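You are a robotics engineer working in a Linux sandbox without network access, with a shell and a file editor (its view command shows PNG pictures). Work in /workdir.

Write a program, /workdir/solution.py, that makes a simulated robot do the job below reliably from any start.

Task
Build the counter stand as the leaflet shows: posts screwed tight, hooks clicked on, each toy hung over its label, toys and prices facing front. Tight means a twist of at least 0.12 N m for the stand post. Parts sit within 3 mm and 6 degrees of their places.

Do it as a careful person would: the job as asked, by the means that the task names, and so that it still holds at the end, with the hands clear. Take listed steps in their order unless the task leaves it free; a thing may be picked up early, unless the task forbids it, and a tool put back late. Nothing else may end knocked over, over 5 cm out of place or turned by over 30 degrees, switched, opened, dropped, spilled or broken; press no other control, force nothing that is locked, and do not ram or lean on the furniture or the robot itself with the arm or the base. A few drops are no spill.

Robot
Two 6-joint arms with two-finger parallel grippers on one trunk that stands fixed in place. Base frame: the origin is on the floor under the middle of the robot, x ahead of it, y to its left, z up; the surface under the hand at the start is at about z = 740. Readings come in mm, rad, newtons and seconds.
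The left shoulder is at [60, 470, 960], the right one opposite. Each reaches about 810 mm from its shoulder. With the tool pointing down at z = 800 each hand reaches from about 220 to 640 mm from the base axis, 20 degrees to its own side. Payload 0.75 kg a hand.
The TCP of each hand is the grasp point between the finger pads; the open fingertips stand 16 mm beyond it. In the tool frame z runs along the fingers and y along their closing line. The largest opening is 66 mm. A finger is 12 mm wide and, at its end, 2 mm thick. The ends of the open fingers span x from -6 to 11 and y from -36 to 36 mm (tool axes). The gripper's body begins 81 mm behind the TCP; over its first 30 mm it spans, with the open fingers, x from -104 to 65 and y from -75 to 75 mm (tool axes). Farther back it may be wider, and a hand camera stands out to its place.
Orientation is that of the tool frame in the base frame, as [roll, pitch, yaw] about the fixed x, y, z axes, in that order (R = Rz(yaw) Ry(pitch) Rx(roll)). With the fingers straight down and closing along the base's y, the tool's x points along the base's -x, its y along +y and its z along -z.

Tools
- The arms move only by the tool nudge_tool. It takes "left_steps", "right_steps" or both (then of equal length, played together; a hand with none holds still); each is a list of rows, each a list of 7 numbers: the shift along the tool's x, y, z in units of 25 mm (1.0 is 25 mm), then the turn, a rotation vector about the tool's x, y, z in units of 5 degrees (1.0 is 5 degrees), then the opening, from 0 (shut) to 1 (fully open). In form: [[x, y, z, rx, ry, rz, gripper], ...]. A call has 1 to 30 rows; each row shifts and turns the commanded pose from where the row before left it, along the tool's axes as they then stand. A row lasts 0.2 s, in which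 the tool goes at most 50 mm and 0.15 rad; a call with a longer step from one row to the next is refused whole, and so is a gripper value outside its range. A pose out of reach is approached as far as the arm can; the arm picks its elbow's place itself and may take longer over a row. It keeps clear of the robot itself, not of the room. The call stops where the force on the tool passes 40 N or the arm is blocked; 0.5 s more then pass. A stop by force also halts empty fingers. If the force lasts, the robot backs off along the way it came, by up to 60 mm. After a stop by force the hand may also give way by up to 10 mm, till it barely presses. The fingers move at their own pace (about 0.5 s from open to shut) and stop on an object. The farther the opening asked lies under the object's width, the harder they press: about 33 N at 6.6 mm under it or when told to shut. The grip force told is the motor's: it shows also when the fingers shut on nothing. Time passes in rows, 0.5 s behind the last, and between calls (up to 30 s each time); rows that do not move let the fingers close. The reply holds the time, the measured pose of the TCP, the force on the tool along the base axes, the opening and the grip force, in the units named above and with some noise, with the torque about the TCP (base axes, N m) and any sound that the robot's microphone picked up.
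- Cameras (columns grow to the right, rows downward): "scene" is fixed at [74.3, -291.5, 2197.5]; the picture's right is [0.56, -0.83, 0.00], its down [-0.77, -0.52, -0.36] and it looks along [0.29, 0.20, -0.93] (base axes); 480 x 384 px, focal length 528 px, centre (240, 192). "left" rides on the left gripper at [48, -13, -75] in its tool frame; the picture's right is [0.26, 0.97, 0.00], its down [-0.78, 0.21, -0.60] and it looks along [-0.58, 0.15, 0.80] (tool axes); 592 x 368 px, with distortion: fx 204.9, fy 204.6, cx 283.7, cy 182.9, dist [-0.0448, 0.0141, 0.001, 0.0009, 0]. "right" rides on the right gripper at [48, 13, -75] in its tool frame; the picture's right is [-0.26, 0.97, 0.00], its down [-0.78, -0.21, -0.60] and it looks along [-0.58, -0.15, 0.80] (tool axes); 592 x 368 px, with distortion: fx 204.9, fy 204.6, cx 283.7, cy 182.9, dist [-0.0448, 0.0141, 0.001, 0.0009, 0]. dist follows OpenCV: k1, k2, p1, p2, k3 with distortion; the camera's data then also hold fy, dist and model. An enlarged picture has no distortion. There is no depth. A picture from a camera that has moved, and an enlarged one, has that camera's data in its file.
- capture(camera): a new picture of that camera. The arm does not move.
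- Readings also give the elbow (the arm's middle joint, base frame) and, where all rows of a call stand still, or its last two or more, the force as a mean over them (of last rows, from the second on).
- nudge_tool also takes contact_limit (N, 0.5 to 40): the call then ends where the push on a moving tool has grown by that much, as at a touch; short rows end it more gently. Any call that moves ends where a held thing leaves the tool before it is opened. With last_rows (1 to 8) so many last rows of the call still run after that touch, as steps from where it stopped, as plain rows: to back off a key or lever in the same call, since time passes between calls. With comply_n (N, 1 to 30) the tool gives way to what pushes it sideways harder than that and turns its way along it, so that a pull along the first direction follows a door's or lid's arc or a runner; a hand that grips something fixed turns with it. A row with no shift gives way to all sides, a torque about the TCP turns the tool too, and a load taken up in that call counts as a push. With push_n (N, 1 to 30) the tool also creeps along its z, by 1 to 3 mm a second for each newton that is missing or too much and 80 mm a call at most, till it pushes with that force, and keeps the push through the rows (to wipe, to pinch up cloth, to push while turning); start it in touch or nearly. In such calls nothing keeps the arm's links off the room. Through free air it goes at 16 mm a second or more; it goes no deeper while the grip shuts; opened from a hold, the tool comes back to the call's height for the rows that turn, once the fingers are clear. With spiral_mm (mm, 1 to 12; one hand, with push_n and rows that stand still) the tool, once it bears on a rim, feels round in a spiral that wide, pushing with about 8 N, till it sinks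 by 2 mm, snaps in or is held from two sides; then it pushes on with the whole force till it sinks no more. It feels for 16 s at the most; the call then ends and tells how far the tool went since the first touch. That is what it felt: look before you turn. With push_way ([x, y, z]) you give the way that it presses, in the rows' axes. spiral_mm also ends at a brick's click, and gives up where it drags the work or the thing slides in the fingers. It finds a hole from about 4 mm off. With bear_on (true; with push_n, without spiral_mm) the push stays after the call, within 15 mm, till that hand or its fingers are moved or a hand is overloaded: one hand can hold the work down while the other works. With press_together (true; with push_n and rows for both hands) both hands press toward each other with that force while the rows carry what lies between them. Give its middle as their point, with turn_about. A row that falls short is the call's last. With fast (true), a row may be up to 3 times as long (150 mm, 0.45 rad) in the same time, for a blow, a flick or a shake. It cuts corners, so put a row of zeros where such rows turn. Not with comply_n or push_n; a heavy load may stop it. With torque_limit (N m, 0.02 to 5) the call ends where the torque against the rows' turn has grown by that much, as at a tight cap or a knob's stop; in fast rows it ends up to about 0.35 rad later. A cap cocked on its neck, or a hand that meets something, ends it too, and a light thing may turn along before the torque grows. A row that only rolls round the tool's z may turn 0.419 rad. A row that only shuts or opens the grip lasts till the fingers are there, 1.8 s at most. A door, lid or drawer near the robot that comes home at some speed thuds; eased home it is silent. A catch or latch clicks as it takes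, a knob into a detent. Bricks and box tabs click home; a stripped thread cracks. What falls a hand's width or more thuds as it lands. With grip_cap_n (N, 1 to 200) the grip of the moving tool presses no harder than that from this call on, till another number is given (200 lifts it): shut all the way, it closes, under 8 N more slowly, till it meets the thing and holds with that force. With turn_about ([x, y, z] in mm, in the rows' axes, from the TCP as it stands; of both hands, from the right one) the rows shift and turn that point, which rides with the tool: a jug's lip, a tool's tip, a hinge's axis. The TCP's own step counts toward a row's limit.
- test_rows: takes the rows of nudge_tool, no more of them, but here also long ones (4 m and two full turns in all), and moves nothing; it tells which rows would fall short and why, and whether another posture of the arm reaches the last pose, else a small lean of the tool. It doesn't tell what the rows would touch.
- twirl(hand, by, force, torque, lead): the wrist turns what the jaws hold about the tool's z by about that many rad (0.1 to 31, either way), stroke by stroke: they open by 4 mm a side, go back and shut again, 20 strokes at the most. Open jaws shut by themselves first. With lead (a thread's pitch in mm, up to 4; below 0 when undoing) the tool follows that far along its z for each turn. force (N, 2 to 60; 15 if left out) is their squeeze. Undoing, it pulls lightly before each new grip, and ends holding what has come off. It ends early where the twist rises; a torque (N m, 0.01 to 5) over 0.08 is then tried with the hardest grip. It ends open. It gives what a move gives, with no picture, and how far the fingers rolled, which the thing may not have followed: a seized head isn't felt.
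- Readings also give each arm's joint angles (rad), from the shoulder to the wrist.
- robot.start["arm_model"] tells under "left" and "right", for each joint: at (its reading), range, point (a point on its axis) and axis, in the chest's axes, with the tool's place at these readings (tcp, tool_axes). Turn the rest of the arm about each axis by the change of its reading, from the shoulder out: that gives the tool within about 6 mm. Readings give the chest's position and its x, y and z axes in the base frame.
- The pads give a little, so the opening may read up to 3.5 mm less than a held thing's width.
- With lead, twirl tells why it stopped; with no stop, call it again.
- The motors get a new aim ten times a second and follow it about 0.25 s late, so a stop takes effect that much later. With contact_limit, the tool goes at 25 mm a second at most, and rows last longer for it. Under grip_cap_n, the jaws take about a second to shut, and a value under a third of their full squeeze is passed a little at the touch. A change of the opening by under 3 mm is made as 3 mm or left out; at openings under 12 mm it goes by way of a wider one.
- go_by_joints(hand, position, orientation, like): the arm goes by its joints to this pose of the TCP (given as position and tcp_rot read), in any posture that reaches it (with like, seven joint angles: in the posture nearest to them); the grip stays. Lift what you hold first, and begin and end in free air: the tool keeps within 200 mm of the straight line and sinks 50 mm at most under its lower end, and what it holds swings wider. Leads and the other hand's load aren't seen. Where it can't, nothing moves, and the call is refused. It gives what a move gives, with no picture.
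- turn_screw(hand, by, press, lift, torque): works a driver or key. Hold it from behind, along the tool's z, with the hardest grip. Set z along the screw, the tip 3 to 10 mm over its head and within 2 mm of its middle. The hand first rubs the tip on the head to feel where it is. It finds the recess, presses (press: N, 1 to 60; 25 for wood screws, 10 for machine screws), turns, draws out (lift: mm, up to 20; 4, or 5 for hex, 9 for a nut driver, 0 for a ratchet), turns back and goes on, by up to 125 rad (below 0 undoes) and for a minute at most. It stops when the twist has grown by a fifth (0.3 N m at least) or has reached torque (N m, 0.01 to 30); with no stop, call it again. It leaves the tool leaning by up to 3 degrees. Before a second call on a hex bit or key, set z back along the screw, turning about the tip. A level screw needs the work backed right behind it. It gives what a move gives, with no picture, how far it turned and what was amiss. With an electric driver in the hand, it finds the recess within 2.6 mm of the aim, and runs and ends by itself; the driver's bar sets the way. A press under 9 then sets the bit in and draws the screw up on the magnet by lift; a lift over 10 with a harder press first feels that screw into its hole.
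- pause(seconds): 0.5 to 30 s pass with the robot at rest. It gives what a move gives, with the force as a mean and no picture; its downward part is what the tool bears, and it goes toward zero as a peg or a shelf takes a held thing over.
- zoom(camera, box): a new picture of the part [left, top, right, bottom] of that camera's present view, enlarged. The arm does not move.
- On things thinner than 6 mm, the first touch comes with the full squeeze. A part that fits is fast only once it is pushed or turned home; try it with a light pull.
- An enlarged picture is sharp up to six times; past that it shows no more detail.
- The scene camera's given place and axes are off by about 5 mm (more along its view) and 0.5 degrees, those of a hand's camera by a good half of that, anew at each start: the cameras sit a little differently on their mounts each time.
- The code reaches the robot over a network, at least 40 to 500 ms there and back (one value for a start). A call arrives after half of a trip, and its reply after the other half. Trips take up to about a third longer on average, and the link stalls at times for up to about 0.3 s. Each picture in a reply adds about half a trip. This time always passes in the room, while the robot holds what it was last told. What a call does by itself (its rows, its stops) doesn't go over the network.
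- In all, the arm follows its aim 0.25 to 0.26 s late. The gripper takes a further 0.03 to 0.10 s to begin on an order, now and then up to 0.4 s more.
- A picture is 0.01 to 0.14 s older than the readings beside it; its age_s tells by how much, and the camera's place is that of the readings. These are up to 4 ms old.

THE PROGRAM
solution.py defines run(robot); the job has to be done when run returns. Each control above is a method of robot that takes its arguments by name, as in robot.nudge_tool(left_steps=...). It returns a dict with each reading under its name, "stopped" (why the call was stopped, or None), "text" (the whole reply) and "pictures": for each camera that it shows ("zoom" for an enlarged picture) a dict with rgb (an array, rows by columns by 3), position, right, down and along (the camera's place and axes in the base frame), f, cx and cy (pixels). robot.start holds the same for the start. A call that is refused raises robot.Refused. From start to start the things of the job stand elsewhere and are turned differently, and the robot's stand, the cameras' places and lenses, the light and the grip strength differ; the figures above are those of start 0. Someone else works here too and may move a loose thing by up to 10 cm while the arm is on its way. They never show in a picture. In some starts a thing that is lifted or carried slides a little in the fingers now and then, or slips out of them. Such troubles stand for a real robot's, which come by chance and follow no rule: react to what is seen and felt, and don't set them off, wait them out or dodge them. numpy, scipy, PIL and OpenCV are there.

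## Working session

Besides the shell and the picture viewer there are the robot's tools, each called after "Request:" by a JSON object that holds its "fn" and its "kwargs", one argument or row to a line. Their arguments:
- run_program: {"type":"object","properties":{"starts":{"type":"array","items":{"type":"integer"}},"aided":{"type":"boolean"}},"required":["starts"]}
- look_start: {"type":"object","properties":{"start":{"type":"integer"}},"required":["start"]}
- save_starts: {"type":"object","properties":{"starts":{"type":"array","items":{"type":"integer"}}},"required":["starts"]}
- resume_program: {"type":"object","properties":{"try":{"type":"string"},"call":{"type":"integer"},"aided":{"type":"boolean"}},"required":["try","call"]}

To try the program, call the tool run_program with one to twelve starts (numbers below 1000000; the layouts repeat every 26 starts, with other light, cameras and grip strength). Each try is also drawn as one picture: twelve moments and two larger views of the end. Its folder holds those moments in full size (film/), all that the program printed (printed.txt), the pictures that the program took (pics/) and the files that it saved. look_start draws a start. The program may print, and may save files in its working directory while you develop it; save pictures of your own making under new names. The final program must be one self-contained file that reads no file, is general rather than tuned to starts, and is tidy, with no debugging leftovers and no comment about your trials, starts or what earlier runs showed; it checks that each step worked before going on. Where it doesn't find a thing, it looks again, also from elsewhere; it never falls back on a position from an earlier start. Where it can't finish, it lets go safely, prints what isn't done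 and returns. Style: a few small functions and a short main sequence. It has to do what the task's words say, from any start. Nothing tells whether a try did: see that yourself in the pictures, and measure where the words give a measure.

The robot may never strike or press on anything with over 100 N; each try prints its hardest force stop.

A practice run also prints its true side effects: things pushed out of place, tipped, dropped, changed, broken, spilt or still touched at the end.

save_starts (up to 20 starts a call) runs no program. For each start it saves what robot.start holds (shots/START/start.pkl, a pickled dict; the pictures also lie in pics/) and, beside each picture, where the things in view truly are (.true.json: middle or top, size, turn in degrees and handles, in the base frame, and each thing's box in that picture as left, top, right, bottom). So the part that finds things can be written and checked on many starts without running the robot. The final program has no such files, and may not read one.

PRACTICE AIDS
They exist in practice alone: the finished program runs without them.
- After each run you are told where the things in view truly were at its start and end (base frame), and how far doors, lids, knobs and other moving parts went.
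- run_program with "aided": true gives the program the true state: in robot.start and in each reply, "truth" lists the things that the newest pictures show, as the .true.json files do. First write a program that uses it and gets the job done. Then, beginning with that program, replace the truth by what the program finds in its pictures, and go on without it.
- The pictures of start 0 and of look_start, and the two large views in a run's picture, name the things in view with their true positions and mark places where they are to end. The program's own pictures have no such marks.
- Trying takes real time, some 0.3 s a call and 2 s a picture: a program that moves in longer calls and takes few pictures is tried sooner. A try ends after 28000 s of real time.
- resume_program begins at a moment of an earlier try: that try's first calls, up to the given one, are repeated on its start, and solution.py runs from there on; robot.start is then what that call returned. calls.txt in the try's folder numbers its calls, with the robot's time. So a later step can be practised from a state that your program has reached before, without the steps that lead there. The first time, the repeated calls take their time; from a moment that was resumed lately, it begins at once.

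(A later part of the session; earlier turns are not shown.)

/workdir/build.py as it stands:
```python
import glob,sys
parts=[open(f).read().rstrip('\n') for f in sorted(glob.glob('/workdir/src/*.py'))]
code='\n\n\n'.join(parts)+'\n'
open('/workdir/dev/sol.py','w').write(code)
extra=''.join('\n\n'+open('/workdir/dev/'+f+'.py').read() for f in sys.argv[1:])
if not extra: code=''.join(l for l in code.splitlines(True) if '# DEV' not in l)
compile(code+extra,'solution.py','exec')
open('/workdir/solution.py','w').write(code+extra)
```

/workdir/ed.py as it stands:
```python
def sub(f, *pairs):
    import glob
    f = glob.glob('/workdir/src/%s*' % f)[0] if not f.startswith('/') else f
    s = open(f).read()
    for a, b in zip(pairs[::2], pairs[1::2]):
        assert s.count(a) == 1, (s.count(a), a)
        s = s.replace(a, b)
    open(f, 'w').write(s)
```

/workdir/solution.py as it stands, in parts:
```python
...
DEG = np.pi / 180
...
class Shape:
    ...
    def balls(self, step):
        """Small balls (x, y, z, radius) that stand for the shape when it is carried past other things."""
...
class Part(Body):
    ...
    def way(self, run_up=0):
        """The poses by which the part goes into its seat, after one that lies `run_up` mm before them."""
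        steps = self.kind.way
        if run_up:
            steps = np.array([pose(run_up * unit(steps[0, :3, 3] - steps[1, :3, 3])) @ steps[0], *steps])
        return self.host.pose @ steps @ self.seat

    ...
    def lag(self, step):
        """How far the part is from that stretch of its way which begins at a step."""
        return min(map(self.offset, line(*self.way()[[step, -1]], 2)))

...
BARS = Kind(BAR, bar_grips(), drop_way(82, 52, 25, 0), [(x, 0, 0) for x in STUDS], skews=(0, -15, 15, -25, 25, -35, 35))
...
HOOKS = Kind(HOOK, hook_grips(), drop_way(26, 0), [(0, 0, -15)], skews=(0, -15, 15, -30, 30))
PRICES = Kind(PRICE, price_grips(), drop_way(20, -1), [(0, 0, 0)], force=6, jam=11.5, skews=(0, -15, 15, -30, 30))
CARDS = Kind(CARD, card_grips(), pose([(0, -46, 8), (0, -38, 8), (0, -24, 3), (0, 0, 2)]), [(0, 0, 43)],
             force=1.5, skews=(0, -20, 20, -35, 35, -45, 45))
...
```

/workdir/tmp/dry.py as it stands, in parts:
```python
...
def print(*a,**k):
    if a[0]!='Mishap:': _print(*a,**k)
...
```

```bash
cd /workdir && cat src/80* | head -330
```

```text
# --------------------------------------------------------------------------------- picking, handing over, setting in

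NUDGE = scatter((1.5, 1.5, 0), (0, 0, 0.4))
SLIP = scatter((7, 1.5, 7), (6, 9, 6))
SWINGS = pose(10 * Z, np.arange(-100, 101, 20)[:, None] * DEG * Y) @ pose(-10 * Z)


def pick_costs(world, part, obstacles, later=0):
    """The cost of each grip on a part that lies on the table, by arm, skew, turn and grip, and the tool poses."""
    kind, skews = part.kind, part.kind.skews[:, None, None]
    tips = part.pose @ kind.grips @ pose(8 * Z)
    axes = {CARDS: X, BARS: kind.grips[..., 0, :3]}.get(kind, tips[..., 2, :3])
    tools = tips @ pose(turn=skews[..., None] * axes) @ pose(-8 * Z)
    steps = [tools @ BACK, tools @ pose(-20 * Z), tools, pose(40 * Z) @ tools]
    for least in (0.8, -4):  # Where there is no other way, the fingers may brush against things.
        costs = np.array([arm.effort(steps, obstacles, opening_for(kind.widths + 16 * abs(skews)), least)
                          for arm in world.arms]) + 10 * (least < 0) + later
        if costs.min() < np.inf:
            break
    return costs + kind.costs + (2 if kind is CARDS else 8) * abs(skews), tools


def seat_costs(arm, part, grips, widths, least=0.8):
    """The cost of setting a part into its seat with each of some grips."""
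    tools, obstacles = [step @ grips for step in part.way(25)], arm.world.obstacles(part)
    return arm.effort(tools + [tools[-1] @ BACK], obstacles, opening_for(widths), least)


def costs_to_go(world, part):
    """For each arm and grip, the least cost of getting the part into its seat, by handovers if need be."""
    kind = part.kind
    costs = np.array([seat_costs(arm, part, kind.grips, kind.widths).min(0) for arm in world.arms]) + kind.costs
    for _ in range(3):
        costs = np.minimum(costs, (kind.handovers + costs[::-1, None]).min(2))
    return costs


def reach_for(arm, body, grip, opening):
    """Brings the open fingers round a body, looking on the way whether it is still there."""
    world = arm.world
    arm.open_to(opening)
    arm.travel(arm.solve(body.pose @ grip @ BACK))
    body.loosen(NUDGE, pose(body.middle))
    for back in (45, 18):
        arm.settle(body.pose @ grip @ pose(-back * Z), within=back / 12)
        seen = world.look(arm.camera, (body.pose @ grip)[:3, 3], 75, body)[0] or world.glimpse(body)
        if not seen and body not in arm.other.carried:
            body.known = False
            raise Mishap(f"the {body.name} is not where it was")
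        if norm(turn_of(inv(arm.tool.pose) @ body.pose @ grip)) > 25 * DEG:
            raise Mishap(f"the {body.name} lies another way round")
    arm.settle(body.pose @ grip, within=1.8)


def close_on(arm, part, grip, width):
    opening = arm.opening
    arm.grip(0)
    note('GRIP', part.name, width, arm.width, arm.squeeze)  # DEV
    if not arm.has_hold(width) or arm.width > opening - 4:
        part.known = part in arm.other.carried
        let_go(arm, width)
        raise Mishap(f"the fingers missed the {part.name}")
    part.put(arm.tool, inv(grip), scatter((2.5, 1, 2.5), (3, 4, 3)), arm.tool.pose)
    arm.held = part


def let_go(arm, width=0):
    arm.release()
    arm.grip(opening_for(max(width, arm.width + 1)))
    arm.glide(arm.tool.pose @ BACK, free=False)


def leave_on_table(arm, part):
    part.put(None, part.pose, scatter(4, 3), pose(part.middle))
    let_go(arm)
    part.known = part.kind is not CARDS and arm.world.glimpse(part)


def is_buried(world, part):
    others = [(other.shape, other.pose) for other in world.parts if other.known and other is not part]
    return clearance(moved(drop_way(12, 18, 24, 30) @ part.pose, part.kind.balls), others).min() < -2


def pull(arm, part, lay, rise):
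    """Draws a held part over the table from where it lay, clear of other things and by choice toward the arm."""
    shifts = pose(np.linspace(0.2, 1, 9)[:, None, None] * (75 * compass(24) + rise * Z))
    gaps = clearance(moved(shifts @ lay, part.kind.balls), arm.world.things(part), 10)
    costs = arm.effort(shifts @ arm.tool.pose, arm.obstacles(), arm.width) - gaps.sum(0)
    costs += norm(apply(shifts[-1], part.middle) - arm.shoulder[:3, 3], axis=1).clip(550) / 10
    note('PULL', costs.argmin(), costs.min())  # DEV
    if costs.min() < np.inf:
        arm.glide(shifts[-1, costs.argmin()] @ arm.tool.pose, 8, free=False)


def lift(arm):
    """Takes the held part straight up till it hangs clear of other things, as far as there is room."""
    tools, obstacles = drop_way(40, 60, 80, 100, 120) @ arm.tool.pose, arm.obstacles()
    able = np.cumprod((leeway(joints := arm.solve(tools)) > 0) & (arm.room(joints, obstacles) > 1))
    gaps = clearance(moved(tools, arm.load()), obstacles, 10.0) - tools[:, 2, 3] / 20
    note('LIFT', able, gaps + tools[:, 2, 3] / 20)  # DEV
    arm.glide(tools[np.where(able, gaps, -np.inf).argmax()], free=False)


def back_out(arm, part):
    """Takes a part back out of its seat. One that sticks is left in, so that it cannot pull the stand over."""
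    start = arm.tool.pose
    for step in part.way(10)[-2::-1]:
        if part.lag(-1) < norm((step - part.way()[-1])[:3, 3]):
            arm.glide(pose((step - part.pose)[:3, 3]) @ arm.tool.pose, 8, free=False)
            if norm((step - part.pose)[:3, 3]) > 15:
                arm.glide(start, 8, free=False)
                part.take_as_seated()
                let_go(arm)
                raise Mishap(f"the {part.name} sticks in its seat")


def pick(world, part, later):
    """Picks a part up, minding what each arm and grip will cost `later`. Returns the arm."""
    if not part.known:
        locate(world, part)
    kind, may_slide = part.kind, len(part.approaches) < 6 and part.pose[2, 2] > 0.9
    after_sliding = np.min(later) + 6 * np.any(later) if may_slide else np.inf
    afterwards = np.where(kind.costs < MAKESHIFT, later * np.ones((2, 1)), after_sliding)[:, None, None]
    costs, tools = pick_costs(world, part, world.obstacles(), afterwards)
    approaches = (tools @ BACK)[..., :3, 3]
    costs += sum(5 * np.exp(-norm(approaches - tried, axis=-1) / 40) for tried in part.approaches)
    side, skew, turn, grip = np.unravel_index(costs.argmin(), costs.shape)
    note('PICK', part.name, side, skew, turn, grip, costs.min().round(1), np.isfinite(costs).sum(), kind.grips[0, grip, :3, 3], kind.grips[0, grip, :3, 2])  # DEV
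    if costs.min() == np.inf:
        raise NoWay(f"no hand gets at the {part.name}")
    arm, angle, width = world.arms[side], kind.skews[skew], kind.widths[grip]
    part.approaches += (approaches[skew, turn, grip],)
    arm.other.park()
    reach_for(arm, part, inv(part.pose) @ tools[skew, turn, grip], opening_for(width + 16 * abs(angle)))
    lay, neighbours = part.pose, {card: inv(part.pose) @ card.pose for card in world.cards_touching(part)}
    buried = not part.at_seat and (bool(neighbours) or is_buried(world, part))
    close_on(arm, part, kind.grips[turn, grip], width)
    if kind.costs[grip] >= MAKESHIFT:
        pull(arm, part, lay, 2)
        leave_on_table(arm, part)
        return pick(world, part, later)
    if buried:
        pull(arm, part, lay, 10)
    if part.at_seat:
        back_out(arm, part)
    else:
        lift(arm)
    for card, beside in neighbours.items():
        if not (abs(beside[1, 3]) < 5 and beside[1, 1] > 0.995 and comes_along(arm, card, beside)):
            card.put(None, lay @ beside, scatter(8, 5))
            world.glimpse(card)
    return arm


def comes_along(arm, card, beside):
    """Whether a card that lay flush beside the held one is wedged into it."""
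    world, held, camera = arm.world, arm.held, arm.other.camera
    card.put(held, beside, scatter(6, 6))
    held.loosen(SLIP, arm.tool.pose)
    card.hang_on(arm.tool)
    with contextlib.suppress(NoWay):
        arm.travel(meeting(arm, card, facing(130 * Y, -Y, X), WIDEST)[0])
        for aside in (0, 0.5):
            world.view(arm.other, [held.middle, card.middle], card.pose[:3, 1] + RANDOM.normal(0, aside, 3), 280)
            picture = world.snap(camera, (held.middle + card.middle) / 2, 150)
            world.measure(camera, picture, held, 0.7)
            if world.measure(camera, picture, card, 0.7):
                note('CLING', twist_of(inv(held.pose @ beside) @ card.pose))  # DEV
                return True
    note('CLING', False)  # DEV
    return False


def fetch(world, part, later=0):
    """Gets a part into a hand, and has the other hand pull off what clings to it. Returns the arm."""
    arm = world.holder(part) or pick(world, part, later)
    for card in 3 * arm.carried:
        if card is not part and card in arm.carried and hand_over(arm, card) is not arm:
            put_down(arm.other)
    return arm


def meeting(giver, part, grip, width):
    """The giver's joint angles at which the other hand best takes the part with this grip, and the cost."""
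    taker, count = giver.other, 2500
    places = RANDOM.uniform((300, -160, 860), (520, 160, 1120), (count, 3))
    gives = facing(places, RANDOM.normal((0.3, -giver.sign, -0.3), 0.6, (count, 3)), RANDOM.normal(0, 1, (count, 3)))
    takes = gives @ part.local @ grip
    ease = np.minimum(leeway(giver.solve(gives)), leeway(taker.solve(takes)))
    gives, takes = (tools[np.argsort(-ease)[:250]] for tools in (gives, takes))
    obstacles = giver.world.obstacles(*giver.carried)
    costs = giver.effort([gives, gives @ BACK], obstacles, giver.width, 22) + gives[:, 2, 3] / 100
    costs += taker.effort([takes, takes @ BACK], obstacles, width, 22)
    costs += np.where(clearance(moved(gives, giver.load()), obstacles) > 22, 0, np.inf)
    swinging = abs(np.cross(giver.load()[:, :3].mean(0) - 12 * Z, gives[:, 2, :3])[:, 1])
    costs += norm(giver.solve(gives) - giver.joints, axis=1) / 4 + (swinging / 50) ** 2
    return giver.solve(gives[costs.argmin()]), costs.min()


def hand_over(giver, part, later=0):
    """Passes a part to the other hand, unless it turns out to have swung. Returns the arm that then holds it."""
    world, taker, kind = giver.world, giver.other, part.kind
    beside = {card: inv(part.local) @ card.local for card in giver.carried if card is not part}
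    costs = kind.handover_costs(inv(part.local), giver.width, [(CARD, placed) for placed in beside.values()]) + later
    options = []
    for turn, grip in zip(*np.unravel_index(np.argsort(costs, axis=None)[:12], costs.shape)):
        joints, cost = meeting(giver, part, kind.grips[turn, grip], kind.widths[grip])
        options.append((cost + costs[turn, grip], joints, kind.grips[turn, grip], kind.widths[grip]))
    cost, joints, grip, width = min(options, key=lambda option: option[0])
    note('HANDOVER', part.name, costs.min().round(1), np.array([o[0] for o in options]).round(), grip[:3, 3], grip[:3, 2])  # DEV
    if cost == np.inf:
        raise NoWay(f"the {part.name} cannot be handed over")
    taker.park()
    giver.travel(joints)
    _, closing, ahead, place = (part.pose @ grip)[:3].T
    if not examine(giver, part, [part.middle], closing * np.sign(closing @ (taker.tool.pose[:3, 3] - place)) - ahead):
        for card, placed in beside.items():
            card.local = part.local @ placed
        return giver
    reach_for(taker, part, grip, opening_for(width))
    close_on(taker, part, inv(part.pose) @ taker.tool.pose, width)
    if part is giver.held:
        let_go(giver)
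    else:
        pull_apart(world)
    return taker


def pull_apart(world):
    """Parts two wedged cards, one in each hand, by a light and steady pull."""
    starts, gained = [arm.tool.pose for arm in world.arms], 0
    way = unit((starts[1] - starts[0])[:3, 3])
    for _ in range(60):
        for arm, start, side in zip(world.arms, starts, both(1)):
            arm.follow([arm.goal, arm.solve(pose(side * (gained / 2 + 17) * way) @ start)], 5, free=False)
        world.call("pause", seconds=10)
        gained = np.diff([(arm.tool.pose - start)[:3, 3] @ way for arm, start in zip(world.arms, starts)])[0]
        note('APART', gained, *(arm.force for arm in world.arms))  # DEV
        if gained > 75:
            return
    raise Mishap("the cards do not come apart")


def examine(arm, part, spots, way, tools=()):
    """Measures how a part lies in the fingers, from where the other hand is not in the way of some tool poses.

    Returns whether it lies about as it was believed to.
    """
    world, camera, radius, believed = arm.world, arm.other.camera, part.shape.radius, part.local
    kept_free = [shape for tool in tools for shape in arm.shapes(arm.solve(tool))]
    part.loosen(scatter((3, 0.3, 3), (1, 6, 1)), arm.tool.pose)
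    for widely in (False, True, True):
        world.view(arm.other, np.array(spots), way, 120 + radius + 40 * widely, kept_free)
        picture = world.snap(camera, part.middle, 25 + radius * (1 + widely))
        if widely:
            world.choose(camera, picture, part, [(arm.tool, swung, SLIP, arm.tool.pose) for swung in SWINGS @ believed])
        if world.measure(camera, picture, part):
            world.look(arm.camera, part.middle, 25 + radius, part)
            return part.shape.mismatch(believed, part.local) < 20 * DEG
        part.local = believed
        spots, way = [*spots, part.middle], unit(way) + RANDOM.normal(0, 0.5, 3)
    put_down(arm)
    raise Mishap(f"the {part.name} does not show in the fingers")


def resting_poses(arm, part, count=30000):
    """Random poses on the table, with their costs, in which a held part nearly rests and the hand stays above it."""
    tilts = RANDOM.normal(0, (1, 1, 0), (800, 3)) * RANDOM.uniform(-0.1, 1, (800, 1)).clip(0)
    rests = RANDOM.integers(3 if part.kind in (BARS, HOOKS) else 2, size=len(tilts))
    places, hand = pose(turn=tilts) @ part.shape.rests[rests], hand_balls(opening_for(arm.width + 8))
    places[:, 2, 3] += arm.world.base.pose[2, 3] + 1 - apply(places, np.vstack(part.shape.ends))[..., 2].min(1)
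    clear = clearance(moved(places @ inv(part.local), hand), FURNITURE[:1]) > 0
    costs = np.where(clear, (10 if part.kind in (CARDS, HOOKS) else 30) * norm(tilts, axis=1) + 3 * rests, np.inf)
    chosen, yaws = RANDOM.choice(np.argsort(costs)[:30], count), RANDOM.uniform(0, 2 * np.pi, (count, 1))
    places = pose(RANDOM.uniform((230, -520, 0), (780, 660, 0), (count, 3)), yaws * Z) @ places[chosen]
    in_reach = leeway(arm.solve(places @ inv(part.local))) > 0.15
    return places[in_reach], costs[chosen][in_reach]


def put_down(arm, reserved=()):
    """Lays the held part on a free spot of the table."""
    world, part = arm.world, arm.held
    balls, (places, costs) = part.kind.balls, resting_poses(arm, part)
    things = [*world.things(*arm.carried), *world.stand_to_be(world.base.pose), *reserved]
    for every, count in ((len(balls) // 8, 1500), (2, 500)):
        gaps = clearance(moved(places, balls[::every]), things + FURNITURE[1:] + world.brinks, 45)
        kept = np.argsort(np.where(gaps > 5, costs - gaps / 3, np.inf))[:count]
        places, costs, gaps = places[kept], costs[kept], gaps[kept]
    tools, opening = places @ inv(part.local), opening_for(arm.width + 8)
    costs += np.where(gaps > 5, -gaps / 3, np.inf)
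    costs += arm.effort([pose(50 * Z) @ tools, tools, tools @ BACK], FURNITURE + things, opening, 0)
    if costs.min() == np.inf:
        raise NoWay(f"there is no room to put the {part.name} down")
    note('DOWN', part.name, np.isfinite(costs).sum(), costs.min().round(1), gaps[costs.argmin()].round(), places[costs.argmin(), :3, 3].round(), places[costs.argmin(), 2, :3].round(2))  # DEV
    arm.other.park()
    arm.travel(arm.solve(pose(50 * Z) @ tools[costs.argmin()]))
    arm.glide(tools[costs.argmin()], 6, free=False)
    leave_on_table(arm, part)


def carry_to_seat(arm, part):
    """Brings a held part before its seat, by handovers if need be. Returns the arm that then holds it."""
    world, turns = arm.world, part.kind.turns
    for _ in range(7):
        costs = seat_costs(arm, part, turns @ inv(part.local), arm.width, -1)
        note('SEAT', costs.min().round(1))  # DEV
        if costs.min() == np.inf:
            arm = hand_over(arm, part, costs_to_go(world, part)[world.arms.index(arm.other)])
            continue
        part.relabel(inv(turns[costs.argmin()]))
        arm.other.park()
        arm.travel(arm.solve(part.way(25)[0] @ inv(part.local)))
        tools, front = part.way() @ inv(part.local), [0, -0.7 * arm.sign, 0.4] - world.base.pose[:3, 1]
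        steady = examine(arm, part, apply(part.way()[0], part.kind.spots), front, [*tools[[0, -1]], tools[-1] @ BACK])
        if steady and seat_costs(arm, part, inv(part.local)[None], arm.width, -1) < np.inf:
            return arm
    raise Mishap(f"no grip gets the {part.name} to its seat")


def line_up(arm, part):
    """Brings a held part, by sight, to where its way into the seat begins."""
    world, spots = arm.world, part.kind.spots
    world.base.loosen(NUDGE)
    if not world.glimpse(world.base):
        raise Mishap("the base is not where it was")
    for cameras in ([arm.other.camera, world.scene], [arm.other.camera, arm.camera, world.scene]):
        for spot, camera in itertools.product(apply(part.way()[0], spots), cameras):
            world.look(camera, spot, 70, part, *part.mates)
        arm.settle(part.way()[0] @ inv(part.local), apply(part.local, spots))
```

```bash
cd /workdir && sed -n 330,460p src/80*; grep -n "def lag" -A10 src/*.py; grep -n "jam" src/*.py
```

```text
def lag_at(arm, part, step):
    """Looks how far a held part lags behind a step of its way; NaN for a hook that has been wrenched out of sight."""
    part.loosen(scatter((3, 0.3, 3), (1, 3, 1)), arm.tool.pose)
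    arm.world.base.loosen(NUDGE / 4)
    seen = [arm.world.look(camera, part.middle, part.shape.radius + 25, part, *part.mates)[0]
            for camera in (arm.other.camera, arm.camera)]
    note('STEP', step, misfit(part), arm.force, any(seen))  # DEV
    return part.lag(step) if any(seen) or part.kind is not HOOKS else np.nan


def slide_in(arm, part):
    """Slides a part home, pushing and wiggling where it sticks. Returns whether it is still in sight."""
    kind, spot = part.kind, part.kind.spots.mean(0)
    for step, ahead in enumerate(unit(np.diff(part.way()[:, :3, 3], axis=0)), 1):
        arm.glide(part.way()[step] @ inv(part.local), 5, free=False)
        forces = [kind.force, kind.force / 2]
        while (lag := lag_at(arm, part, step)) > (2.2 if kind is CARDS else kind.jam / 2) and forces:
            force, short = forces.pop(), apply(part.way()[step] - part.pose, spot) @ ahead
            if kind is CARDS and short < 4.5:  # The hook does not guide a card, so the hand has to.
                arm.settle(part.way()[step] @ inv(part.local), apply(part.local, spot))
            else:
                arm.press(force * ahead, apply(part.pose, spot), 2)
        if not lag < kind.jam:
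            break
    return not np.isnan(lag)


def leave_in_seat(arm, part, in_sight=True):
    """Lets go of a part that is in far enough to drop home, and else takes it back out. Returns whether it was in."""
    if not in_sight or part.lag(-1 if part.kind is CARDS else 1) > part.kind.jam:
        back_out(arm, part)
        return False
    part.take_as_seated()
    let_go(arm)
    return True


def set_in(arm, part):
    for _ in range(3):
        line_up(arm, part)
        if leave_in_seat(arm, part, slide_in(arm, part)):
            return
        arm = carry_to_seat(arm, part)
    raise Mishap(f"the {part.name} jams")


def looks_seated(world, part, slack):
    """Looks, from several sides if need be, whether a part sits in its seat. None if it does not show at all."""
    radius, verdict = part.shape.radius, None
    for way in (None, (0.5, -1, 0.5), (-0.5, -1, 0.7), (0, -1, 0.3)):
        part.loosen(scatter(2, 100 / radius), pose(part.middle))
        world.base.loosen(NUDGE)
        if way:
            arm = world.free_arm(part.middle)
            arm.other.park()
            locate(world, world.base)
            world.view(arm, part.middle, world.base.pose[:3, :3] @ way, 140 + radius)
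        cameras = [arm.camera for arm in world.arms
                   if arm.camera.covers(part.middle) and norm(arm.camera.pose[:3, 3] - part.middle) < 300 + radius]
        if cameras and part.kind is CARDS:  # It may have been brushed round on its hook.
            world.choose(cameras[0], world.snap(cameras[0], part.middle, radius + 40), part,
                         [(part.host, part.seat @ pose(turn=yaw * DEG * Z), scatter(3, (2, 3, 2 + abs(yaw) / 8)))
                          for yaw in (0, -30, 30, -48, 48)])
        seen = [world.look(camera, part.middle, radius + 40, *part.mates, part)[-1] for camera in cameras]
        if any(seen) and (verdict := part.sits(slack)):
            break
    return verdict


def check_seated(world, part):
    if not (verdict := looks_seated(world, part, part.kind.slack)):
        part.hang_on(None)
        part.known, part.done = verdict is not None, False
        raise Mishap(f"the {part.name} does not sit in its seat")


def recover(arm, dropped):
    """After a mishap, frees a hand from the stand, and notes it if the part that it held is gone."""
    if part := arm.held:
        if dropped or not arm.has_hold(part.kind.widths.min()):
            if part.lag(0) < 40:
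                part.take_as_seated()
            arm.release()
        elif part.at_seat:
            leave_in_seat(arm, part)
    if not arm.held and arm.opening == 0:
        arm.grip(opening_for(arm.width))


def attempt(world, step, *arguments):
    """Whether a step worked. If not, the empty hands draw back and what may have moved is no longer trusted."""
    try:
        step(world, *arguments)
        return True
    except (Mishap, ValueError, IndexError, cv2.error) as mishap:
        print("Mishap:", mishap)
        if not isinstance(mishap, Mishap): note('CRASH', traceback.format_exc())  # DEV
        dropped = "left the tool" in str(mishap)
        note('MISHAP', mishap, [arm.width for arm in world.arms])  # DEV
    for arm in world.arms:
        with contextlib.suppress(Mishap):
            recover(arm, dropped)
    for arm in 2 * sorted(world.arms, key=lambda arm: arm.held is not None):
        with contextlib.suppress(Mishap):
            arm.park()
    with contextlib.suppress(Mishap):
        locate(world, world.base)
        for rack in [body for body in world.bodies if body.known and body.shape in RACKS]:
            rack.loosen(16 * NUDGE)
            world.look(world.scene, rack.middle, rack.shape.radius + 30, rack)
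    return False
src/70_kinds.py:75:    def lag(self, step):
src/70_kinds.py-76-        """How far the part is from that stretch of its way which begins at a step."""
src/70_kinds.py-77-        return min(map(self.offset, line(*self.way()[[step, -1]], 2)))
src/70_kinds.py-78-
src/70_kinds.py-79-    @property
src/70_kinds.py-80-    def at_seat(self):
src/70_kinds.py-81-        return self.known and self.lag(0) < 18
src/70_kinds.py-82-
src/70_kinds.py-83-    def take_as_seated(self):
src/70_kinds.py-84-        self.put(self.host, self.seat, scatter(1.5, 80 / self.shape.radius))
src/70_kinds.py-85-
--
src/80_handling.py:332:def lag_at(arm, part, step):
src/80_handling.py-333-    """Looks how far a held part lags behind a step of its way; NaN for a hook that has been wrenched out of sight."""
src/80_handling.py-334-    part.loosen(scatter((3, 0.3, 3), (1, 3, 1)), arm.tool.pose)
src/80_handling.py-335-    arm.world.base.loosen(NUDGE / 4)
src/80_handling.py-336-    seen = [arm.world.look(camera, part.middle, part.shape.radius + 25, part, *part.mates)[0]
src/80_handling.py-337-            for camera in (arm.other.camera, arm.camera)]
src/80_handling.py-338-    note('STEP', step, misfit(part), arm.force, any(seen))  # DEV
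src/80_handling.py-339-    return part.lag(step) if any(seen) or part.kind is not HOOKS else np.nan
src/80_handling.py-340-
src/80_handling.py-341-
src/80_handling.py-342-def slide_in(arm, part):
src/70_kinds.py:21:    It may be pushed on with `force`, and has jammed if it then still lags by `jam` mm. In picking it up, the hand
src/70_kinds.py:25:    def __init__(self, shape, grips, way, spots, slack=4.5, force=9.0, jam=9.0, skews=(0,)):
src/70_kinds.py:27:        self.turns, self.slack, self.force, self.jam, self.skews = shape.turns, slack, force, jam, np.array(skews) * DEG
src/70_kinds.py:169:POSTS = Kind(POST, post_grips(), drop_way(17, 2), [(0, 0, 0)], slack=8, jam=7.5)
src/70_kinds.py:173:PRICES = Kind(PRICE, price_grips(), drop_way(20, -1), [(0, 0, 0)], force=6, jam=11.5, skews=(0, -15, 15, -30, 30))
src/80_handling.py:348:        while (lag := lag_at(arm, part, step)) > (2.2 if kind is CARDS else kind.jam / 2) and forces:
src/80_handling.py:354:        if not lag < kind.jam:
src/80_handling.py:361:    if not in_sight or part.lag(-1 if part.kind is CARDS else 1) > part.kind.jam:
src/80_handling.py:375:    raise Mishap(f"the {part.name} jams")
```

```bash
cd /workdir && cat src/70*; cat src/90*
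```

```text
# ------------------------------------------------------------------------------------------- how parts are handled

BACK = pose(-45 * Z)
SHALLOW = 6  # The cost of a grip with the very fingertips, for a part that has fallen over.
MAKESHIFT = 7  # A grip that costs so much does not bear the part's weight; it serves to slide the part nearer.


def pinches(point, closing, ahead, tilts, width, cost=0.0, depth=8.0):
    """Grips (tool pose, width, cost) whose tips reach `depth` mm past a point, tilted about the closing line."""
    return [(facing(point, apply(pose(turn=tilt * DEG * closing), ahead), side * closing)
             @ pose((-3.5, 0, depth - 15.5)), width, cost) for tilt in tilts for side in both(1)]


def opening_for(width):
    return np.minimum(width + 13, WIDEST)


class Kind:
    """A sort of part: its grips, its `way` into its seat, and the `spots` that meet the seat within `slack`.

    It may be pushed on with `force`, and has jammed if it then still lags by `jam` mm. In picking it up, the hand
    may be askew by one of the angles `skews`, since the part lines itself up as the fingers shut.
    """

    def __init__(self, shape, grips, way, spots, slack=4.5, force=9.0, jam=9.0, skews=(0,)):
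        self.shape, self.balls, self.way, self.spots = shape, shape.balls(9), way, np.array(spots, float)
        self.turns, self.slack, self.force, self.jam, self.skews = shape.turns, slack, force, jam, np.array(skews) * DEG
        tools, widths, costs = (np.array(column) for column in zip(*grips))
        hands = moved(tools @ pose(-Z * [[[0]], [[15]], [[30]]]), hand_balls(opening_for(widths)))
        kept = clearance(hands, [(shape, np.eye(4))]).min(0) > 1.5
        self.grips, self.widths, self.costs = self.turns[:, None] @ tools[kept], widths[kept], costs[kept]

    def handover_costs(self, grip, width, beside=()):
        """For each grip of a second hand, how near it comes to the hand that has the given grip, or to other things."""
        giver = [part for back in (0, 20, 45) for part in hand_shapes(grip @ pose(-back * Z), opening_for(width))]
        hands = moved(np.array([self.grips, self.grips @ pose(-25 * Z)]), hand_balls(opening_for(self.widths)))
        gaps = clearance(hands, [*giver, *hand_shapes(grip, width), *beside], 16).min(0)
        return np.where((gaps > 5) & (self.costs < MAKESHIFT), 6 - gaps / 8 + self.costs, np.inf)

    def resting_costs(self):
        """For each grip, how much the hand is in the way of putting the part squarely on the table."""
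        hands = moved(self.shape.rests[:2, None] @ self.grips[0], hand_balls(opening_for(self.widths + 8)))
        return ((hands[..., 3] - hands[..., 2]).max(-1).clip(0, 10) + [[0], [3]]).min(0)

    def handovers(self):
        return np.array([self.handover_costs(*grip).min(0) for grip in zip(self.grips[0], self.widths)])


class Part(Body):
    """A body that a `step` of the leaflet puts at the pose `seat` of its `host`, where it meets its `mates`."""
    done, tries, turned, approaches = False, 0, 0.0, ()

    def __init__(self, belief, step, name, kind, host, seat, mates=()):
        super().__init__(belief, name, kind.shape)
        self.kind, self.host, self.seat, self.home, self.other_mates = kind, host, seat, host.home @ seat, mates
        self.step, self.spread, self.propped = step, 4.0, 0.7 if kind.shape is PRICE else 9.0

    @property
    def mates(self):
        return self.other_mates or [self.host]

    def way(self, run_up=0):
        """The poses by which the part goes into its seat, after one that lies `run_up` mm before them."""
        steps = self.kind.way
        if run_up:
            steps = np.array([pose(run_up * unit(steps[0, :3, 3] - steps[1, :3, 3])) @ steps[0], *steps])
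        return self.host.pose @ steps @ self.seat

    def offset(self, goal):
        """How far the spots that meet the seat lie from where they would be in the given pose."""
        spots = self.kind.spots
        return norm(apply(goal @ self.kind.turns, spots) - apply(self.pose, spots), axis=2).max(1).min()

    def lag(self, step):
        """How far the part is from that stretch of its way which begins at a step."""
        return min(map(self.offset, line(*self.way()[[step, -1]], 2)))

    @property
    def at_seat(self):
        return self.known and self.lag(0) < 18

    def take_as_seated(self):
        self.put(self.host, self.seat, scatter(1.5, 80 / self.shape.radius))

    def sits(self, slack):
        seat = self.host.pose @ self.seat
        if self.shape is CARD:  # It may hang a little farther along the hook.
            seat = self.host.pose @ pose(np.clip(self.local[1, 3] - self.seat[1, 3], -8, 8) * Y) @ self.seat
        tilt = norm(seat[:3, 2] - self.pose[:3, 2]) if self.shape is POST else self.shape.mismatch(seat, self.pose)
        note('SITS', self.name, misfit(self))  # DEV
        return self.offset(seat) < slack and tilt < (5 if self.shape is CARD else 6) * DEG

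    def read_print(self, picture, placed, screens):
        """Adds up how the part looks, for each flip that keeps its outline and each design, and takes the best flip."""
        middle, read = self.shape.middle * Z, {CARD: read_card, PRICE: read_price}.get(self.shape)
        side = unit(inv(placed)[:3, 3] - middle)[1]
        if not read or abs(side) < 0.25 or self.done:
            return
        rgb, shows = face_in(picture, self.shape, placed, screens)
        if shows.mean() < 0.35:
            return
        scores = np.array([read(rgb[::up, ::up], shows[::up, ::up], front == (side < 0))
                           for up in (1, -1) for front in (True, False)])
        if scores.max() > 0.3:
            looks = self.looks + scores * shows.mean()
            flip = looks.max(1).argmax()
            note('  PRINT', self.name, flip, scores[flip], scores.max(1))  # DEV
            self.looks = looks[np.arange(4) ^ flip]
            self.relabel(pose(middle, np.pi * [0 * X, Z, Y, X][flip]) @ pose(-middle))


def post_grips():
    for z, width, cost in ((50, 20, 0), (120, 20, 1.5), (185, 12, 3)):
        for tilt in (-30, 0, 20, 35, 50, 60):
            yield from pinches(z * Z, Y, X, [tilt], width, cost, 8 + abs(tilt) / 15)
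    yield from pinches(13 * Z, Y, X, (30, 36, 39, 42), 28, 4, 6)
    for z, width in ((32, 20), (85, 20), (160, 12), (200, 12)):
        yield from pinches(z * Z, Y, X, (-60, -45, -30, 0, 30, 45, 60), width, SHALLOW, 6)


def bar_grips():
    for x in (-42, -18, -9, 0, 9, 18, 42):
        yield from pinches((x, -11.75, 12), Y, -Z, (-45, -38, -20, 0, 20, 38, 45), 3.5, (x / 16) ** 2, 7)
        for side in both(1):
            yield from pinches((x, -11.75, 11), Z, side * Y, (-35, 0, 35), 22, 1 + (x / 22) ** 2)
    yield from pinches((0, -11.75, 11), Z, -Y, (-25, 0, 25), 22, SHALLOW, 1.5)
    for x, aside in itertools.product(STUDS, (-0.2, 0, 0.2)):
        yield from pinches((x, 0, 37), unit((1, aside, 0)), -Z, range(-80, 81, 20), 20, MAKESHIFT, 9)


def header_grips():
    for x in range(-100, 101, 25):
        yield from pinches((x, 0, 48), Y, -Z, (0, 20, 32, 42), 4, abs(x) / 30, 13)
    for x in (-25, 0, 25):
        yield from pinches((x, 0, 30), Z, Y, (-35, 0, 35), 60, SHALLOW, 5)


def hook_grips():
    for roll in np.linspace(-112.5, 112.5, 11):
        closing, ahead = apply(pose(turn=roll * DEG * Y), [X, -Z])
        for y in (-30, -56):
            yield from pinches((0, y, 11.8), closing, ahead, (-40, -20, 0, 20, 40), 3, abs(roll) / 100 - y / 60, 6)
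    for side in both(1):
        yield from pinches((side * 7, 0, -6), Y, -side * X, range(-60, 61, 20), 10.6, 2, 4)
    yield from pinches((0, -81.3, 22), Y, -Z, (-90, -45, 0, 45, 90), 2.7, 3.5, 5)
    yield from pinches((0, 0, -6), X, -Z, range(-180, 1, 30), 24, 1, 6)


def card_grips():
    for side in both(1):
        for x, z, tilts, cost in ((26, 47, range(-45, 136, 15), 0), (26, 32, range(45, 136, 15), 0),
                                  (30, -49, range(90, 211, 15), 1), (31, -5, (60, 90, 120), 2)):
            yield from pinches((side * x, 0, z), side * Y, -Z, tilts, 1.6, cost, 7 - 2 * cost)
    yield from pinches((0, 0, -50), Y, Z, (-30, 0, 30), 1.6, 2, 4)
    yield from pinches((0, -12, -13), X, Y, (-40, 0, 40), 46, 4, 7)


def price_grips():
    for x in (-15, 0, 15):
        yield from pinches((x, 0, 17), Y, -Z, range(-100, 101, 10), 11, abs(x) / 15, 7)
    yield from pinches((0, 0, 17), X, -Z, [*range(-60, 61, 10), *range(90, 271, 30)], 52, 1.5, 3)


def drop_way(*heights):
    return pose(np.outer(heights, Z))


POSTS = Kind(POST, post_grips(), drop_way(17, 2), [(0, 0, 0)], slack=8, jam=7.5)
BARS = Kind(BAR, bar_grips(), drop_way(82, 52, 25, 0), [(x, 0, 0) for x in STUDS], skews=(0, -15, 15, -25, 25, -35, 35))
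HEADERS = Kind(HEADER, header_grips(), drop_way(31, 5, 0), [(x, 0, 0) for x in STUDS])
HOOKS = Kind(HOOK, hook_grips(), drop_way(26, 0), [(0, 0, -15)], skews=(0, -15, 15, -30, 30))
PRICES = Kind(PRICE, price_grips(), drop_way(20, -1), [(0, 0, 0)], force=6, jam=11.5, skews=(0, -15, 15, -30, 30))
CARDS = Kind(CARD, card_grips(), pose([(0, -46, 8), (0, -38, 8), (0, -24, 3), (0, 0, 2)]), [(0, 0, 43)],
             force=1.5, skews=(0, -20, 20, -35, 35, -45, 45))
# --------------------------------------------------------------------------------------------------------- the job

PATIENCE = 7


def lay_out(world):
    """Lists the things on the table, each part with its seat."""
    part = functools.partial(Part, world.belief)
    base = world.base = Body(world.belief, "base", BASE)
    posts = [part(2, "post", POSTS, base, pose((x, 42, 12))) for x in STUDS]
    bar = part(3, "bar", BARS, base, pose((0, 42, 154)), posts)
    hooks = [part(4, "hook", HOOKS, bar, pose((x, -11.75, 22), 1.5 * DEG * X)) for x in SLOTS]
    hanging = pose((0, -38, -13), 6 * DEG * X) @ pose(-47 * Z)
    cards = [part(step, "toy card", CARDS, hook, hanging) for step, hook in zip((5, 5, 6, 6), hooks)]
    prices = [part(7, "price holder", PRICES, hook, pose((0, -81.35, 13.2))) for hook in hooks]
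    header = part(8, "header", HEADERS, base, pose((0, 42, 208)), [*posts, bar])
    leaflet, *racks = Body(world.belief, "leaflet", LEAFLET), *(Body(world.belief, "rack", rack) for rack in RACKS)
    world.parts = [*posts, bar, *hooks, *cards, *prices, header]
    world.bodies = [base, leaflet, header, bar, *racks, *posts, *cards, *prices, *hooks]


def explore(world):
    world.wanted.update(world.bodies)
    for arm in world.arms:
        with contextlib.suppress(NoWay):
            arm.glide(pose(max(1100 - arm.tool.pose[2, 3], 20) * Z) @ arm.tool.pose, free=False)
    locate(world, world.base)
    calibrate(world, 430, [(-0.3, 0.4, 1), (-0.7, 0.1, 1), (-0.3, 0.8, 1)])
    find(world, [body for body in world.bodies if not body.known])


def next_part(world):
    """The part whose turn it is. Each card is first given to the hook over its label."""
    hooks, cards = ([part for part in world.parts if part.kind is kind] for kind in (HOOKS, CARDS))
    looks = [card.looks[0] * np.ones(len(hooks)) for card in cards]
    for card, slot in zip(cards, linear_sum_assignment(looks, maximize=True)[1]):
        card.host, card.step = hooks[slot], 5 + slot // 2
    return min((part for part in world.parts if not part.done), default=None, key=lambda part: (
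        part.step, not world.holder(part), not part.at_seat, part.tries // 2, world.bodies.index(part.host)))


def install(world, part):
    """Gets a part from wherever it is into its seat, and fastens it."""
    if not world.base.known:
        locate(world, world.base)
    if any(arm.held not in (None, part) for arm in world.arms):
        withdraw(world)
    if part.parent is not (host := part.host):
        arm = carry_to_seat(fetch(world, part, costs_to_go(world, part)), part)
        if next_part(world) is not part or part.host is not host:
            raise Mishap("the card belongs on another hook")
        world.heard = ""
        set_in(arm, part)
    if not part.turned:
        check_seated(world, part)
    if part.kind is POSTS:
        screw_tight(world, part)
    if part.kind is HOOKS:
        click_on(world, part)
    part.put(part.host, part.seat, scatter((1, 0.3, 0.3), (1.5, 1, 1)) if part.kind is HOOKS else scatter(0.2, 0.15))
    part.done = True


def assemble(world, last_step):
    """Whether all parts up to a step of the leaflet could be put on."""
    while (part := next_part(world)) and part.step <= last_step:
        if part.tries == PATIENCE:
            return False
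        checkpoint(world, str(DBG.n)); note('INSTALL', part.name, world.parts.index(part), part.tries)  # DEV
        if attempt(world, install, part):
            continue
        part.tries += 1
        gaps = {other: norm(other.middle - part.middle) for other in world.loose_parts if other is not part}
        if part.tries == 4:
            attempt(world, withdraw)
        elif part in world.loose_parts and part.tries in (3, 5) and min(gaps.values(), default=np.inf) < 130:
            clear_away(world, min(gaps, key=gaps.get))
    return True


def build(world):
    if bad_for_posts(world.base.pose) > 45:
        place_base(world)
    attempt(world, calibrate, 240, [(-1, 0.2, 1), (-0.6, 1, 0.6), (-1, -0.3, 0.5), (0, 0, 1), (-1, 0.5, 0.4)])
    make_room(world, [world.base.pose])
    if assemble(world, 7) and bad_for_header(world.base.pose) > 60:
        place_base(world)
    assemble(world, 8)
    for part in [part for part in world.parts if part.done and part.kind in (CARDS, PRICES)]:
        attempt(world, check_seated, part)
    assemble(world, 8)


def run(robot):
    world = World(robot)
    lay_out(world)
    if any(attempt(world, explore) for _ in range(3)):
        checkpoint(world, 'seen'); report(world)  # DEV
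        build(world)
    any(attempt(world, withdraw) for _ in range(3))
    missing = [part.name for part in world.parts if not part.done]
    print("Not done: " + ", ".join(missing) if missing else "The stand is built.")
```

```bash
cd /workdir && cat src/85*; cat runs/061_start181/printed.txt
```

```text
# ------------------------------------------------------------------------------------------- screwing and clicking

THREAD = 3 * 2 * np.pi
BIT = 6 * DEG
SHAFT, FOOT = 20, 28
OPENINGS, NARROWEST = {SHAFT: 33, FOOT: 37}, {SHAFT: 18.2, FOOT: 24.6}


def longest_swing(arm, post, width):
    """Tool poses, given from the base, of the longest clockwise swing round a post where it is so wide."""
    grips = POSTS.grips[0, (POSTS.widths == width) & (POSTS.costs < SHALLOW)]
    orbit = post.seat @ pose(turn=-np.arange(120)[:, None, None] * BIT * Z) @ grips
    tools, obstacles = post.host.pose @ orbit, arm.world.obstacles(post)
    fine = arm.effort([tools[:-1], tools[1:], tools[1:] @ BACK], obstacles, OPENINGS[width], 1.5) < np.inf
    runs = np.array(list(itertools.accumulate(fine, lambda run, good: (run + 1) * good, initial=0 * fine[0])))
    end, grip = np.unravel_index(runs.argmax(), runs.shape)
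    return orbit[end + 1 - runs.max():end + 1, grip][:36]


def reach_round(world, post, width):
    """Brings the hand that can swing the farthest round a post. Returns its arm and the swing."""
    arm, swing = max(((arm, longest_swing(arm, post, width)) for arm in world.arms), key=lambda pair: len(pair[1]))
    note('SWING', width, len(swing), arm.side, swing[:1, 2, 3].round(), round(turn_of(post.pose)[2] / DEG))  # DEV
    if len(swing) < 3:
        raise NoWay("no hand has room to turn the post")
    arm.other.park()
    reach_for(arm, world.base, swing[0], OPENINGS[width])
    return arm, swing


def stroke(arm, post, swing, width):
    """Grips a post, turns it through a swing and goes back. Returns the width, twist and squeeze at the far end."""
    base = post.host
    arm.settle(base.pose @ swing[0], within=1.8)
    arm.grip(0)
    arm.follow(np.vstack([arm.goal, arm.solve(base.pose @ swing[1:])]), 25, free=False)
    felt = arm.width, arm.moment[2], arm.squeeze
    note('FELT', round(post.turned / DEG), *felt)  # DEV
    arm.grip(OPENINGS[width])
    base.loosen(4 * NUDGE, post.pose)
    arm.world.glimpse(base)
    arm.follow(np.vstack([arm.joints, arm.solve(base.pose @ swing[-2::-1])]), free=False)
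    return felt


def tighten(arm, post, swing, width):
    """Makes short strokes till the fingers are felt to slip on the post. Returns how hard they squeezed."""
    middle, felt = max(len(swing) // 2 - 2, 0), np.zeros((0, 3))
    arm.follow(np.vstack([arm.joints, arm.solve(post.host.pose @ swing[:middle + 1])]), free=False)
    for _ in range(20):
        felt = np.vstack([felt, stroke(arm, post, swing[middle:middle + 4], width)])
        felt = felt[felt[:, 0] > NARROWEST[width]]
        if len(felt) >= 7 and felt[-5:, 1].mean() > 0.07:
            break
    arm.glide(arm.tool.pose @ BACK, free=False)
    if len(felt) < 7:
        raise Mishap("the fingers lose the post")
    return felt[:, 2].mean()


def screw_tight(world, post):
    """Screws a post down by its shaft. Weak fingers slip there too soon, so they finish at its wider foot."""
    arm, swing = reach_round(world, post, SHAFT)
    for _ in range(int((THREAD - post.turned) / BIT / (len(swing) - 1)) + 4):
        if post.turned < THREAD and stroke(arm, post, swing, SHAFT)[0] > 0.6 * SHAFT:
            post.turned += (len(swing) - 1) * BIT
    if tighten(arm, post, swing, SHAFT) < 27:
        try:
            arm, swing = reach_round(world, post, FOOT)
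            tighten(arm, post, swing, FOOT)
        except NoWay:
            print("No hand gets at the foot of a post, so it may not be quite tight.")
    if post.turned < THREAD or not looks_seated(world, post, 2.6):
        post.turned = min(post.turned, THREAD / 3)
        raise Mishap("the post is not down on the base")


def click_on(world, hook):
    """Pushes a hook's clip straight down with the shut fingertips, till it is heard to snap."""
    leans = pose(turn=box(*2 * [np.arange(-45, 46, 15) * DEG], [0]))[:, None]
    ways = np.vstack(pose(3 * Z) @ leans @ facing(0 * Z, -Z, compass(4)) @ pose((-3.5, 0, -15.5)))
    tools = hook.pose @ ways
    costs = np.array([arm.effort(drop_way(40, 7)[:, None] @ tools, world.obstacles(), 0)
                      for arm in world.arms]) + 8 * tools[:, 2, 2]
    if costs.min() == np.inf:
        raise NoWay("no hand gets at the hook's clip")
    side, way = np.unravel_index(costs.argmin(), costs.shape)
    arm, way = world.arms[side], ways[way]
    arm.other.park()
    arm.grip(0)
    arm.travel(arm.solve(pose(40 * Z) @ hook.pose @ way))
    for force in (17, 22, 27):
        arm.settle(pose(10 * Z) @ hook.pose @ way, within=2)
        world.look(arm.camera, hook.pose[:3, 3], 70, hook.host, hook)
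        arm.settle(pose(6 * Z) @ hook.pose @ way)
        arm.glide(pose(-2 * Z) @ hook.pose @ way, 5, free=False)
        arm.press(-force * Z, hook.pose[:3, 3], 0.7)
        note('PUSH', force, arm.force, 'snap' in world.heard)  # DEV
        arm.glide(pose(40 * Z) @ hook.pose @ way, free=False)
        if "snap" in world.heard:
            return
    raise Mishap("the hook does not click on")


Mishap: the price holder does not sit in its seat
Mishap: the price holder is not where it was
Mishap: the fingers missed the price holder
Mishap: no hand gets at the price holder
Mishap: no hand gets at the price holder
Mishap: no hand gets at the price holder
Mishap: no hand gets at the price holder
Not done: price holder, header
```

```bash
cd /workdir && PYTHONPATH=. python - <<'EOF'
from ed import sub
sub('70',
'''    It may be pushed on with `force`, and has jammed if it then still lags by `jam` mm. In picking it up, the hand
    may be askew by one of the angles `skews`, since the part lines itself up as the fingers shut.
''',
'''    It may be pushed on with `force`. It has jammed if it then still lags by `jam` mm, and has missed its seat if it
    is `play` mm beside its way. In picking it up, the hand may be askew by one of the angles `skews`, since the part
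    lines itself up as the fingers shut.
''',
'''slack=4.5, force=9.0, jam=9.0, skews=(0,)):
        self.shape, self.balls, self.way, self.spots = shape, shape.balls(9), way, np.array(spots, float)
        self.turns, self.slack, self.force, self.jam, self.skews = shape.turns, slack, force, jam, np.array(skews) * DEG
''',
'''slack=4.5, force=9.0, jam=9.0, play=np.inf, skews=(0,)):
        self.shape, self.balls, self.way, self.spots = shape, shape.balls(9), way, np.array(spots, float)
        self.slack, self.force, self.jam, self.play = slack, force, jam, play
        self.turns, self.skews = shape.turns, np.array(skews) * DEG
''',
'''[(0, 0, -15)], skews=(0, -15, 15, -30, 30))''', '''[(0, 0, -15)], play=4.5, skews=(0, -15, 15, -30, 30))''',
'''force=6, jam=11.5, skews=(0, -15, 15, -30, 30))''', '''force=6, jam=11.5, play=4,
              skews=(0, -15, 15, -30, 30))''')
sub('80',
'''    if not in_sight or part.lag(-1 if part.kind is CARDS else 1) > part.kind.jam:
''',
'''    if not in_sight or part.lag(-1 if part.kind is CARDS else 1) > part.kind.jam or part.lag(0) > part.kind.play:
''')
EOF
python build.py && diff solution.py tmp/solution_061.py; awk 'length>120' solution.py; grep -n "note(\|DBG\|# DEV\|checkpoint" solution.py; python -c "import solution; print(solution.PRICES.play, solution.HOOKS.play, solution.BARS.play)"; grep -n "def line" -A8 solution.py; ls tmp/*.py | head -50
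```

```text
1388,1390c1388,1389
<     It may be pushed on with `force`. It has jammed if it then still lags by `jam` mm, and has missed its seat if it
<     is `play` mm beside its way. In picking it up, the hand may be askew by one of the angles `skews`, since the part
<     lines itself up as the fingers shut.
---
>     It may be pushed on with `force`, and has jammed if it then still lags by `jam` mm. In picking it up, the hand
>     may be askew by one of the angles `skews`, since the part lines itself up as the fingers shut.
1393c1392
<     def __init__(self, shape, grips, way, spots, slack=4.5, force=9.0, jam=9.0, play=np.inf, skews=(0,)):
---
>     def __init__(self, shape, grips, way, spots, slack=4.5, force=9.0, jam=9.0, skews=(0,)):
1395,1396c1394
<         self.slack, self.force, self.jam, self.play = slack, force, jam, play
<         self.turns, self.skews = shape.turns, np.array(skews) * DEG
---
>         self.turns, self.slack, self.force, self.jam, self.skews = shape.turns, slack, force, jam, np.array(skews) * DEG
1539,1541c1537,1538
< HOOKS = Kind(HOOK, hook_grips(), drop_way(26, 0), [(0, 0, -15)], play=4.5, skews=(0, -15, 15, -30, 30))
< PRICES = Kind(PRICE, price_grips(), drop_way(20, -1), [(0, 0, 0)], force=6, jam=11.5, play=4,
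<               skews=(0, -15, 15, -30, 30))
---
> HOOKS = Kind(HOOK, hook_grips(), drop_way(26, 0), [(0, 0, -15)], skews=(0, -15, 15, -30, 30))
> PRICES = Kind(PRICE, price_grips(), drop_way(20, -1), [(0, 0, 0)], force=6, jam=11.5, skews=(0, -15, 15, -30, 30))
1895c1892
<     if not in_sight or part.lag(-1 if part.kind is CARDS else 1) > part.kind.jam or part.lag(0) > part.kind.play:
---
>     if not in_sight or part.lag(-1 if part.kind is CARDS else 1) > part.kind.jam:
4 4.5 inf
86:def line(start, end, step):
87-    """Poses along the straight line from one pose to another, both included, about `step` mm apart."""
88-    shift, turn = end[:3, 3] - start[:3, 3], turn_of(inv(start) @ end)
89-    part = np.linspace(0, 1, 2 + int(max(norm(shift), 330 * norm(turn)) / step))[:, None]
90-    return pose(part * shift) @ start @ pose(turn=part * turn)
91-
92-
93-def compass(count):
94-    """Level unit vectors all round."""
--
1855:def line_up(arm, part):
1856-    """Brings a held part, by sight, to where its way into the seat begins."""
1857-    world, spots = arm.world, part.kind.spots
1858-    world.base.loosen(NUDGE)
1859-    if not world.glimpse(world.base):
1860-        raise Mishap("the base is not where it was")
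1861-    for cameras in ([arm.other.camera, world.scene], [arm.other.camera, arm.camera, world.scene]):
1862-        for spot, camera in itertools.product(apply(part.way()[0], spots), cameras):
1863-            world.look(camera, spot, 70, part, *part.mates)
tmp/b2.py
tmp/bar_stats.py
tmp/bo.py
tmp/bp.py
tmp/br.py
tmp/cf_stats.py
tmp/cov.py
tmp/cov2.py
tmp/cs.py
tmp/dry.py
tmp/dry_patch.py
tmp/e.py
tmp/e1.py
tmp/e2.py
tmp/e2b.py
tmp/e3.py
tmp/e4.py
tmp/e5.py
tmp/e58.py
tmp/e59.py
tmp/e6.py
tmp/e60.py
tmp/e61.py
tmp/ends.py
tmp/ex_stats.py
tmp/ft.py
tmp/fu.py
tmp/h.py
tmp/hf.py
tmp/hu.py
tmp/kt.py
tmp/la.py
tmp/la2.py
tmp/lay.py
tmp/m.py
tmp/p.py
tmp/pen.py
tmp/pf.py
tmp/pk_stats.py
tmp/pu.py
tmp/rk.py
tmp/rk2.py
tmp/s1.py
tmp/sl.py
tmp/solution_046.py
tmp/solution_052.py
tmp/solution_055.py
tmp/solution_057.py
tmp/solution_061.py
tmp/sq.py
```

```bash
cd /workdir && grep -n "def misfit" -A12 dbg*.py src/*.py tmp/dry_patch.py 2>/dev/null | head -30; grep -h "STEP\|INSTALL" runs/05[0-9]_start*/printed.txt runs/04[0-9]_start*/printed.txt 2>/dev/null | head -12; ls runs/048_start*/ | head -20
```

```text
calls.txt
film
film.png
pics
printed.txt
solution.py
```

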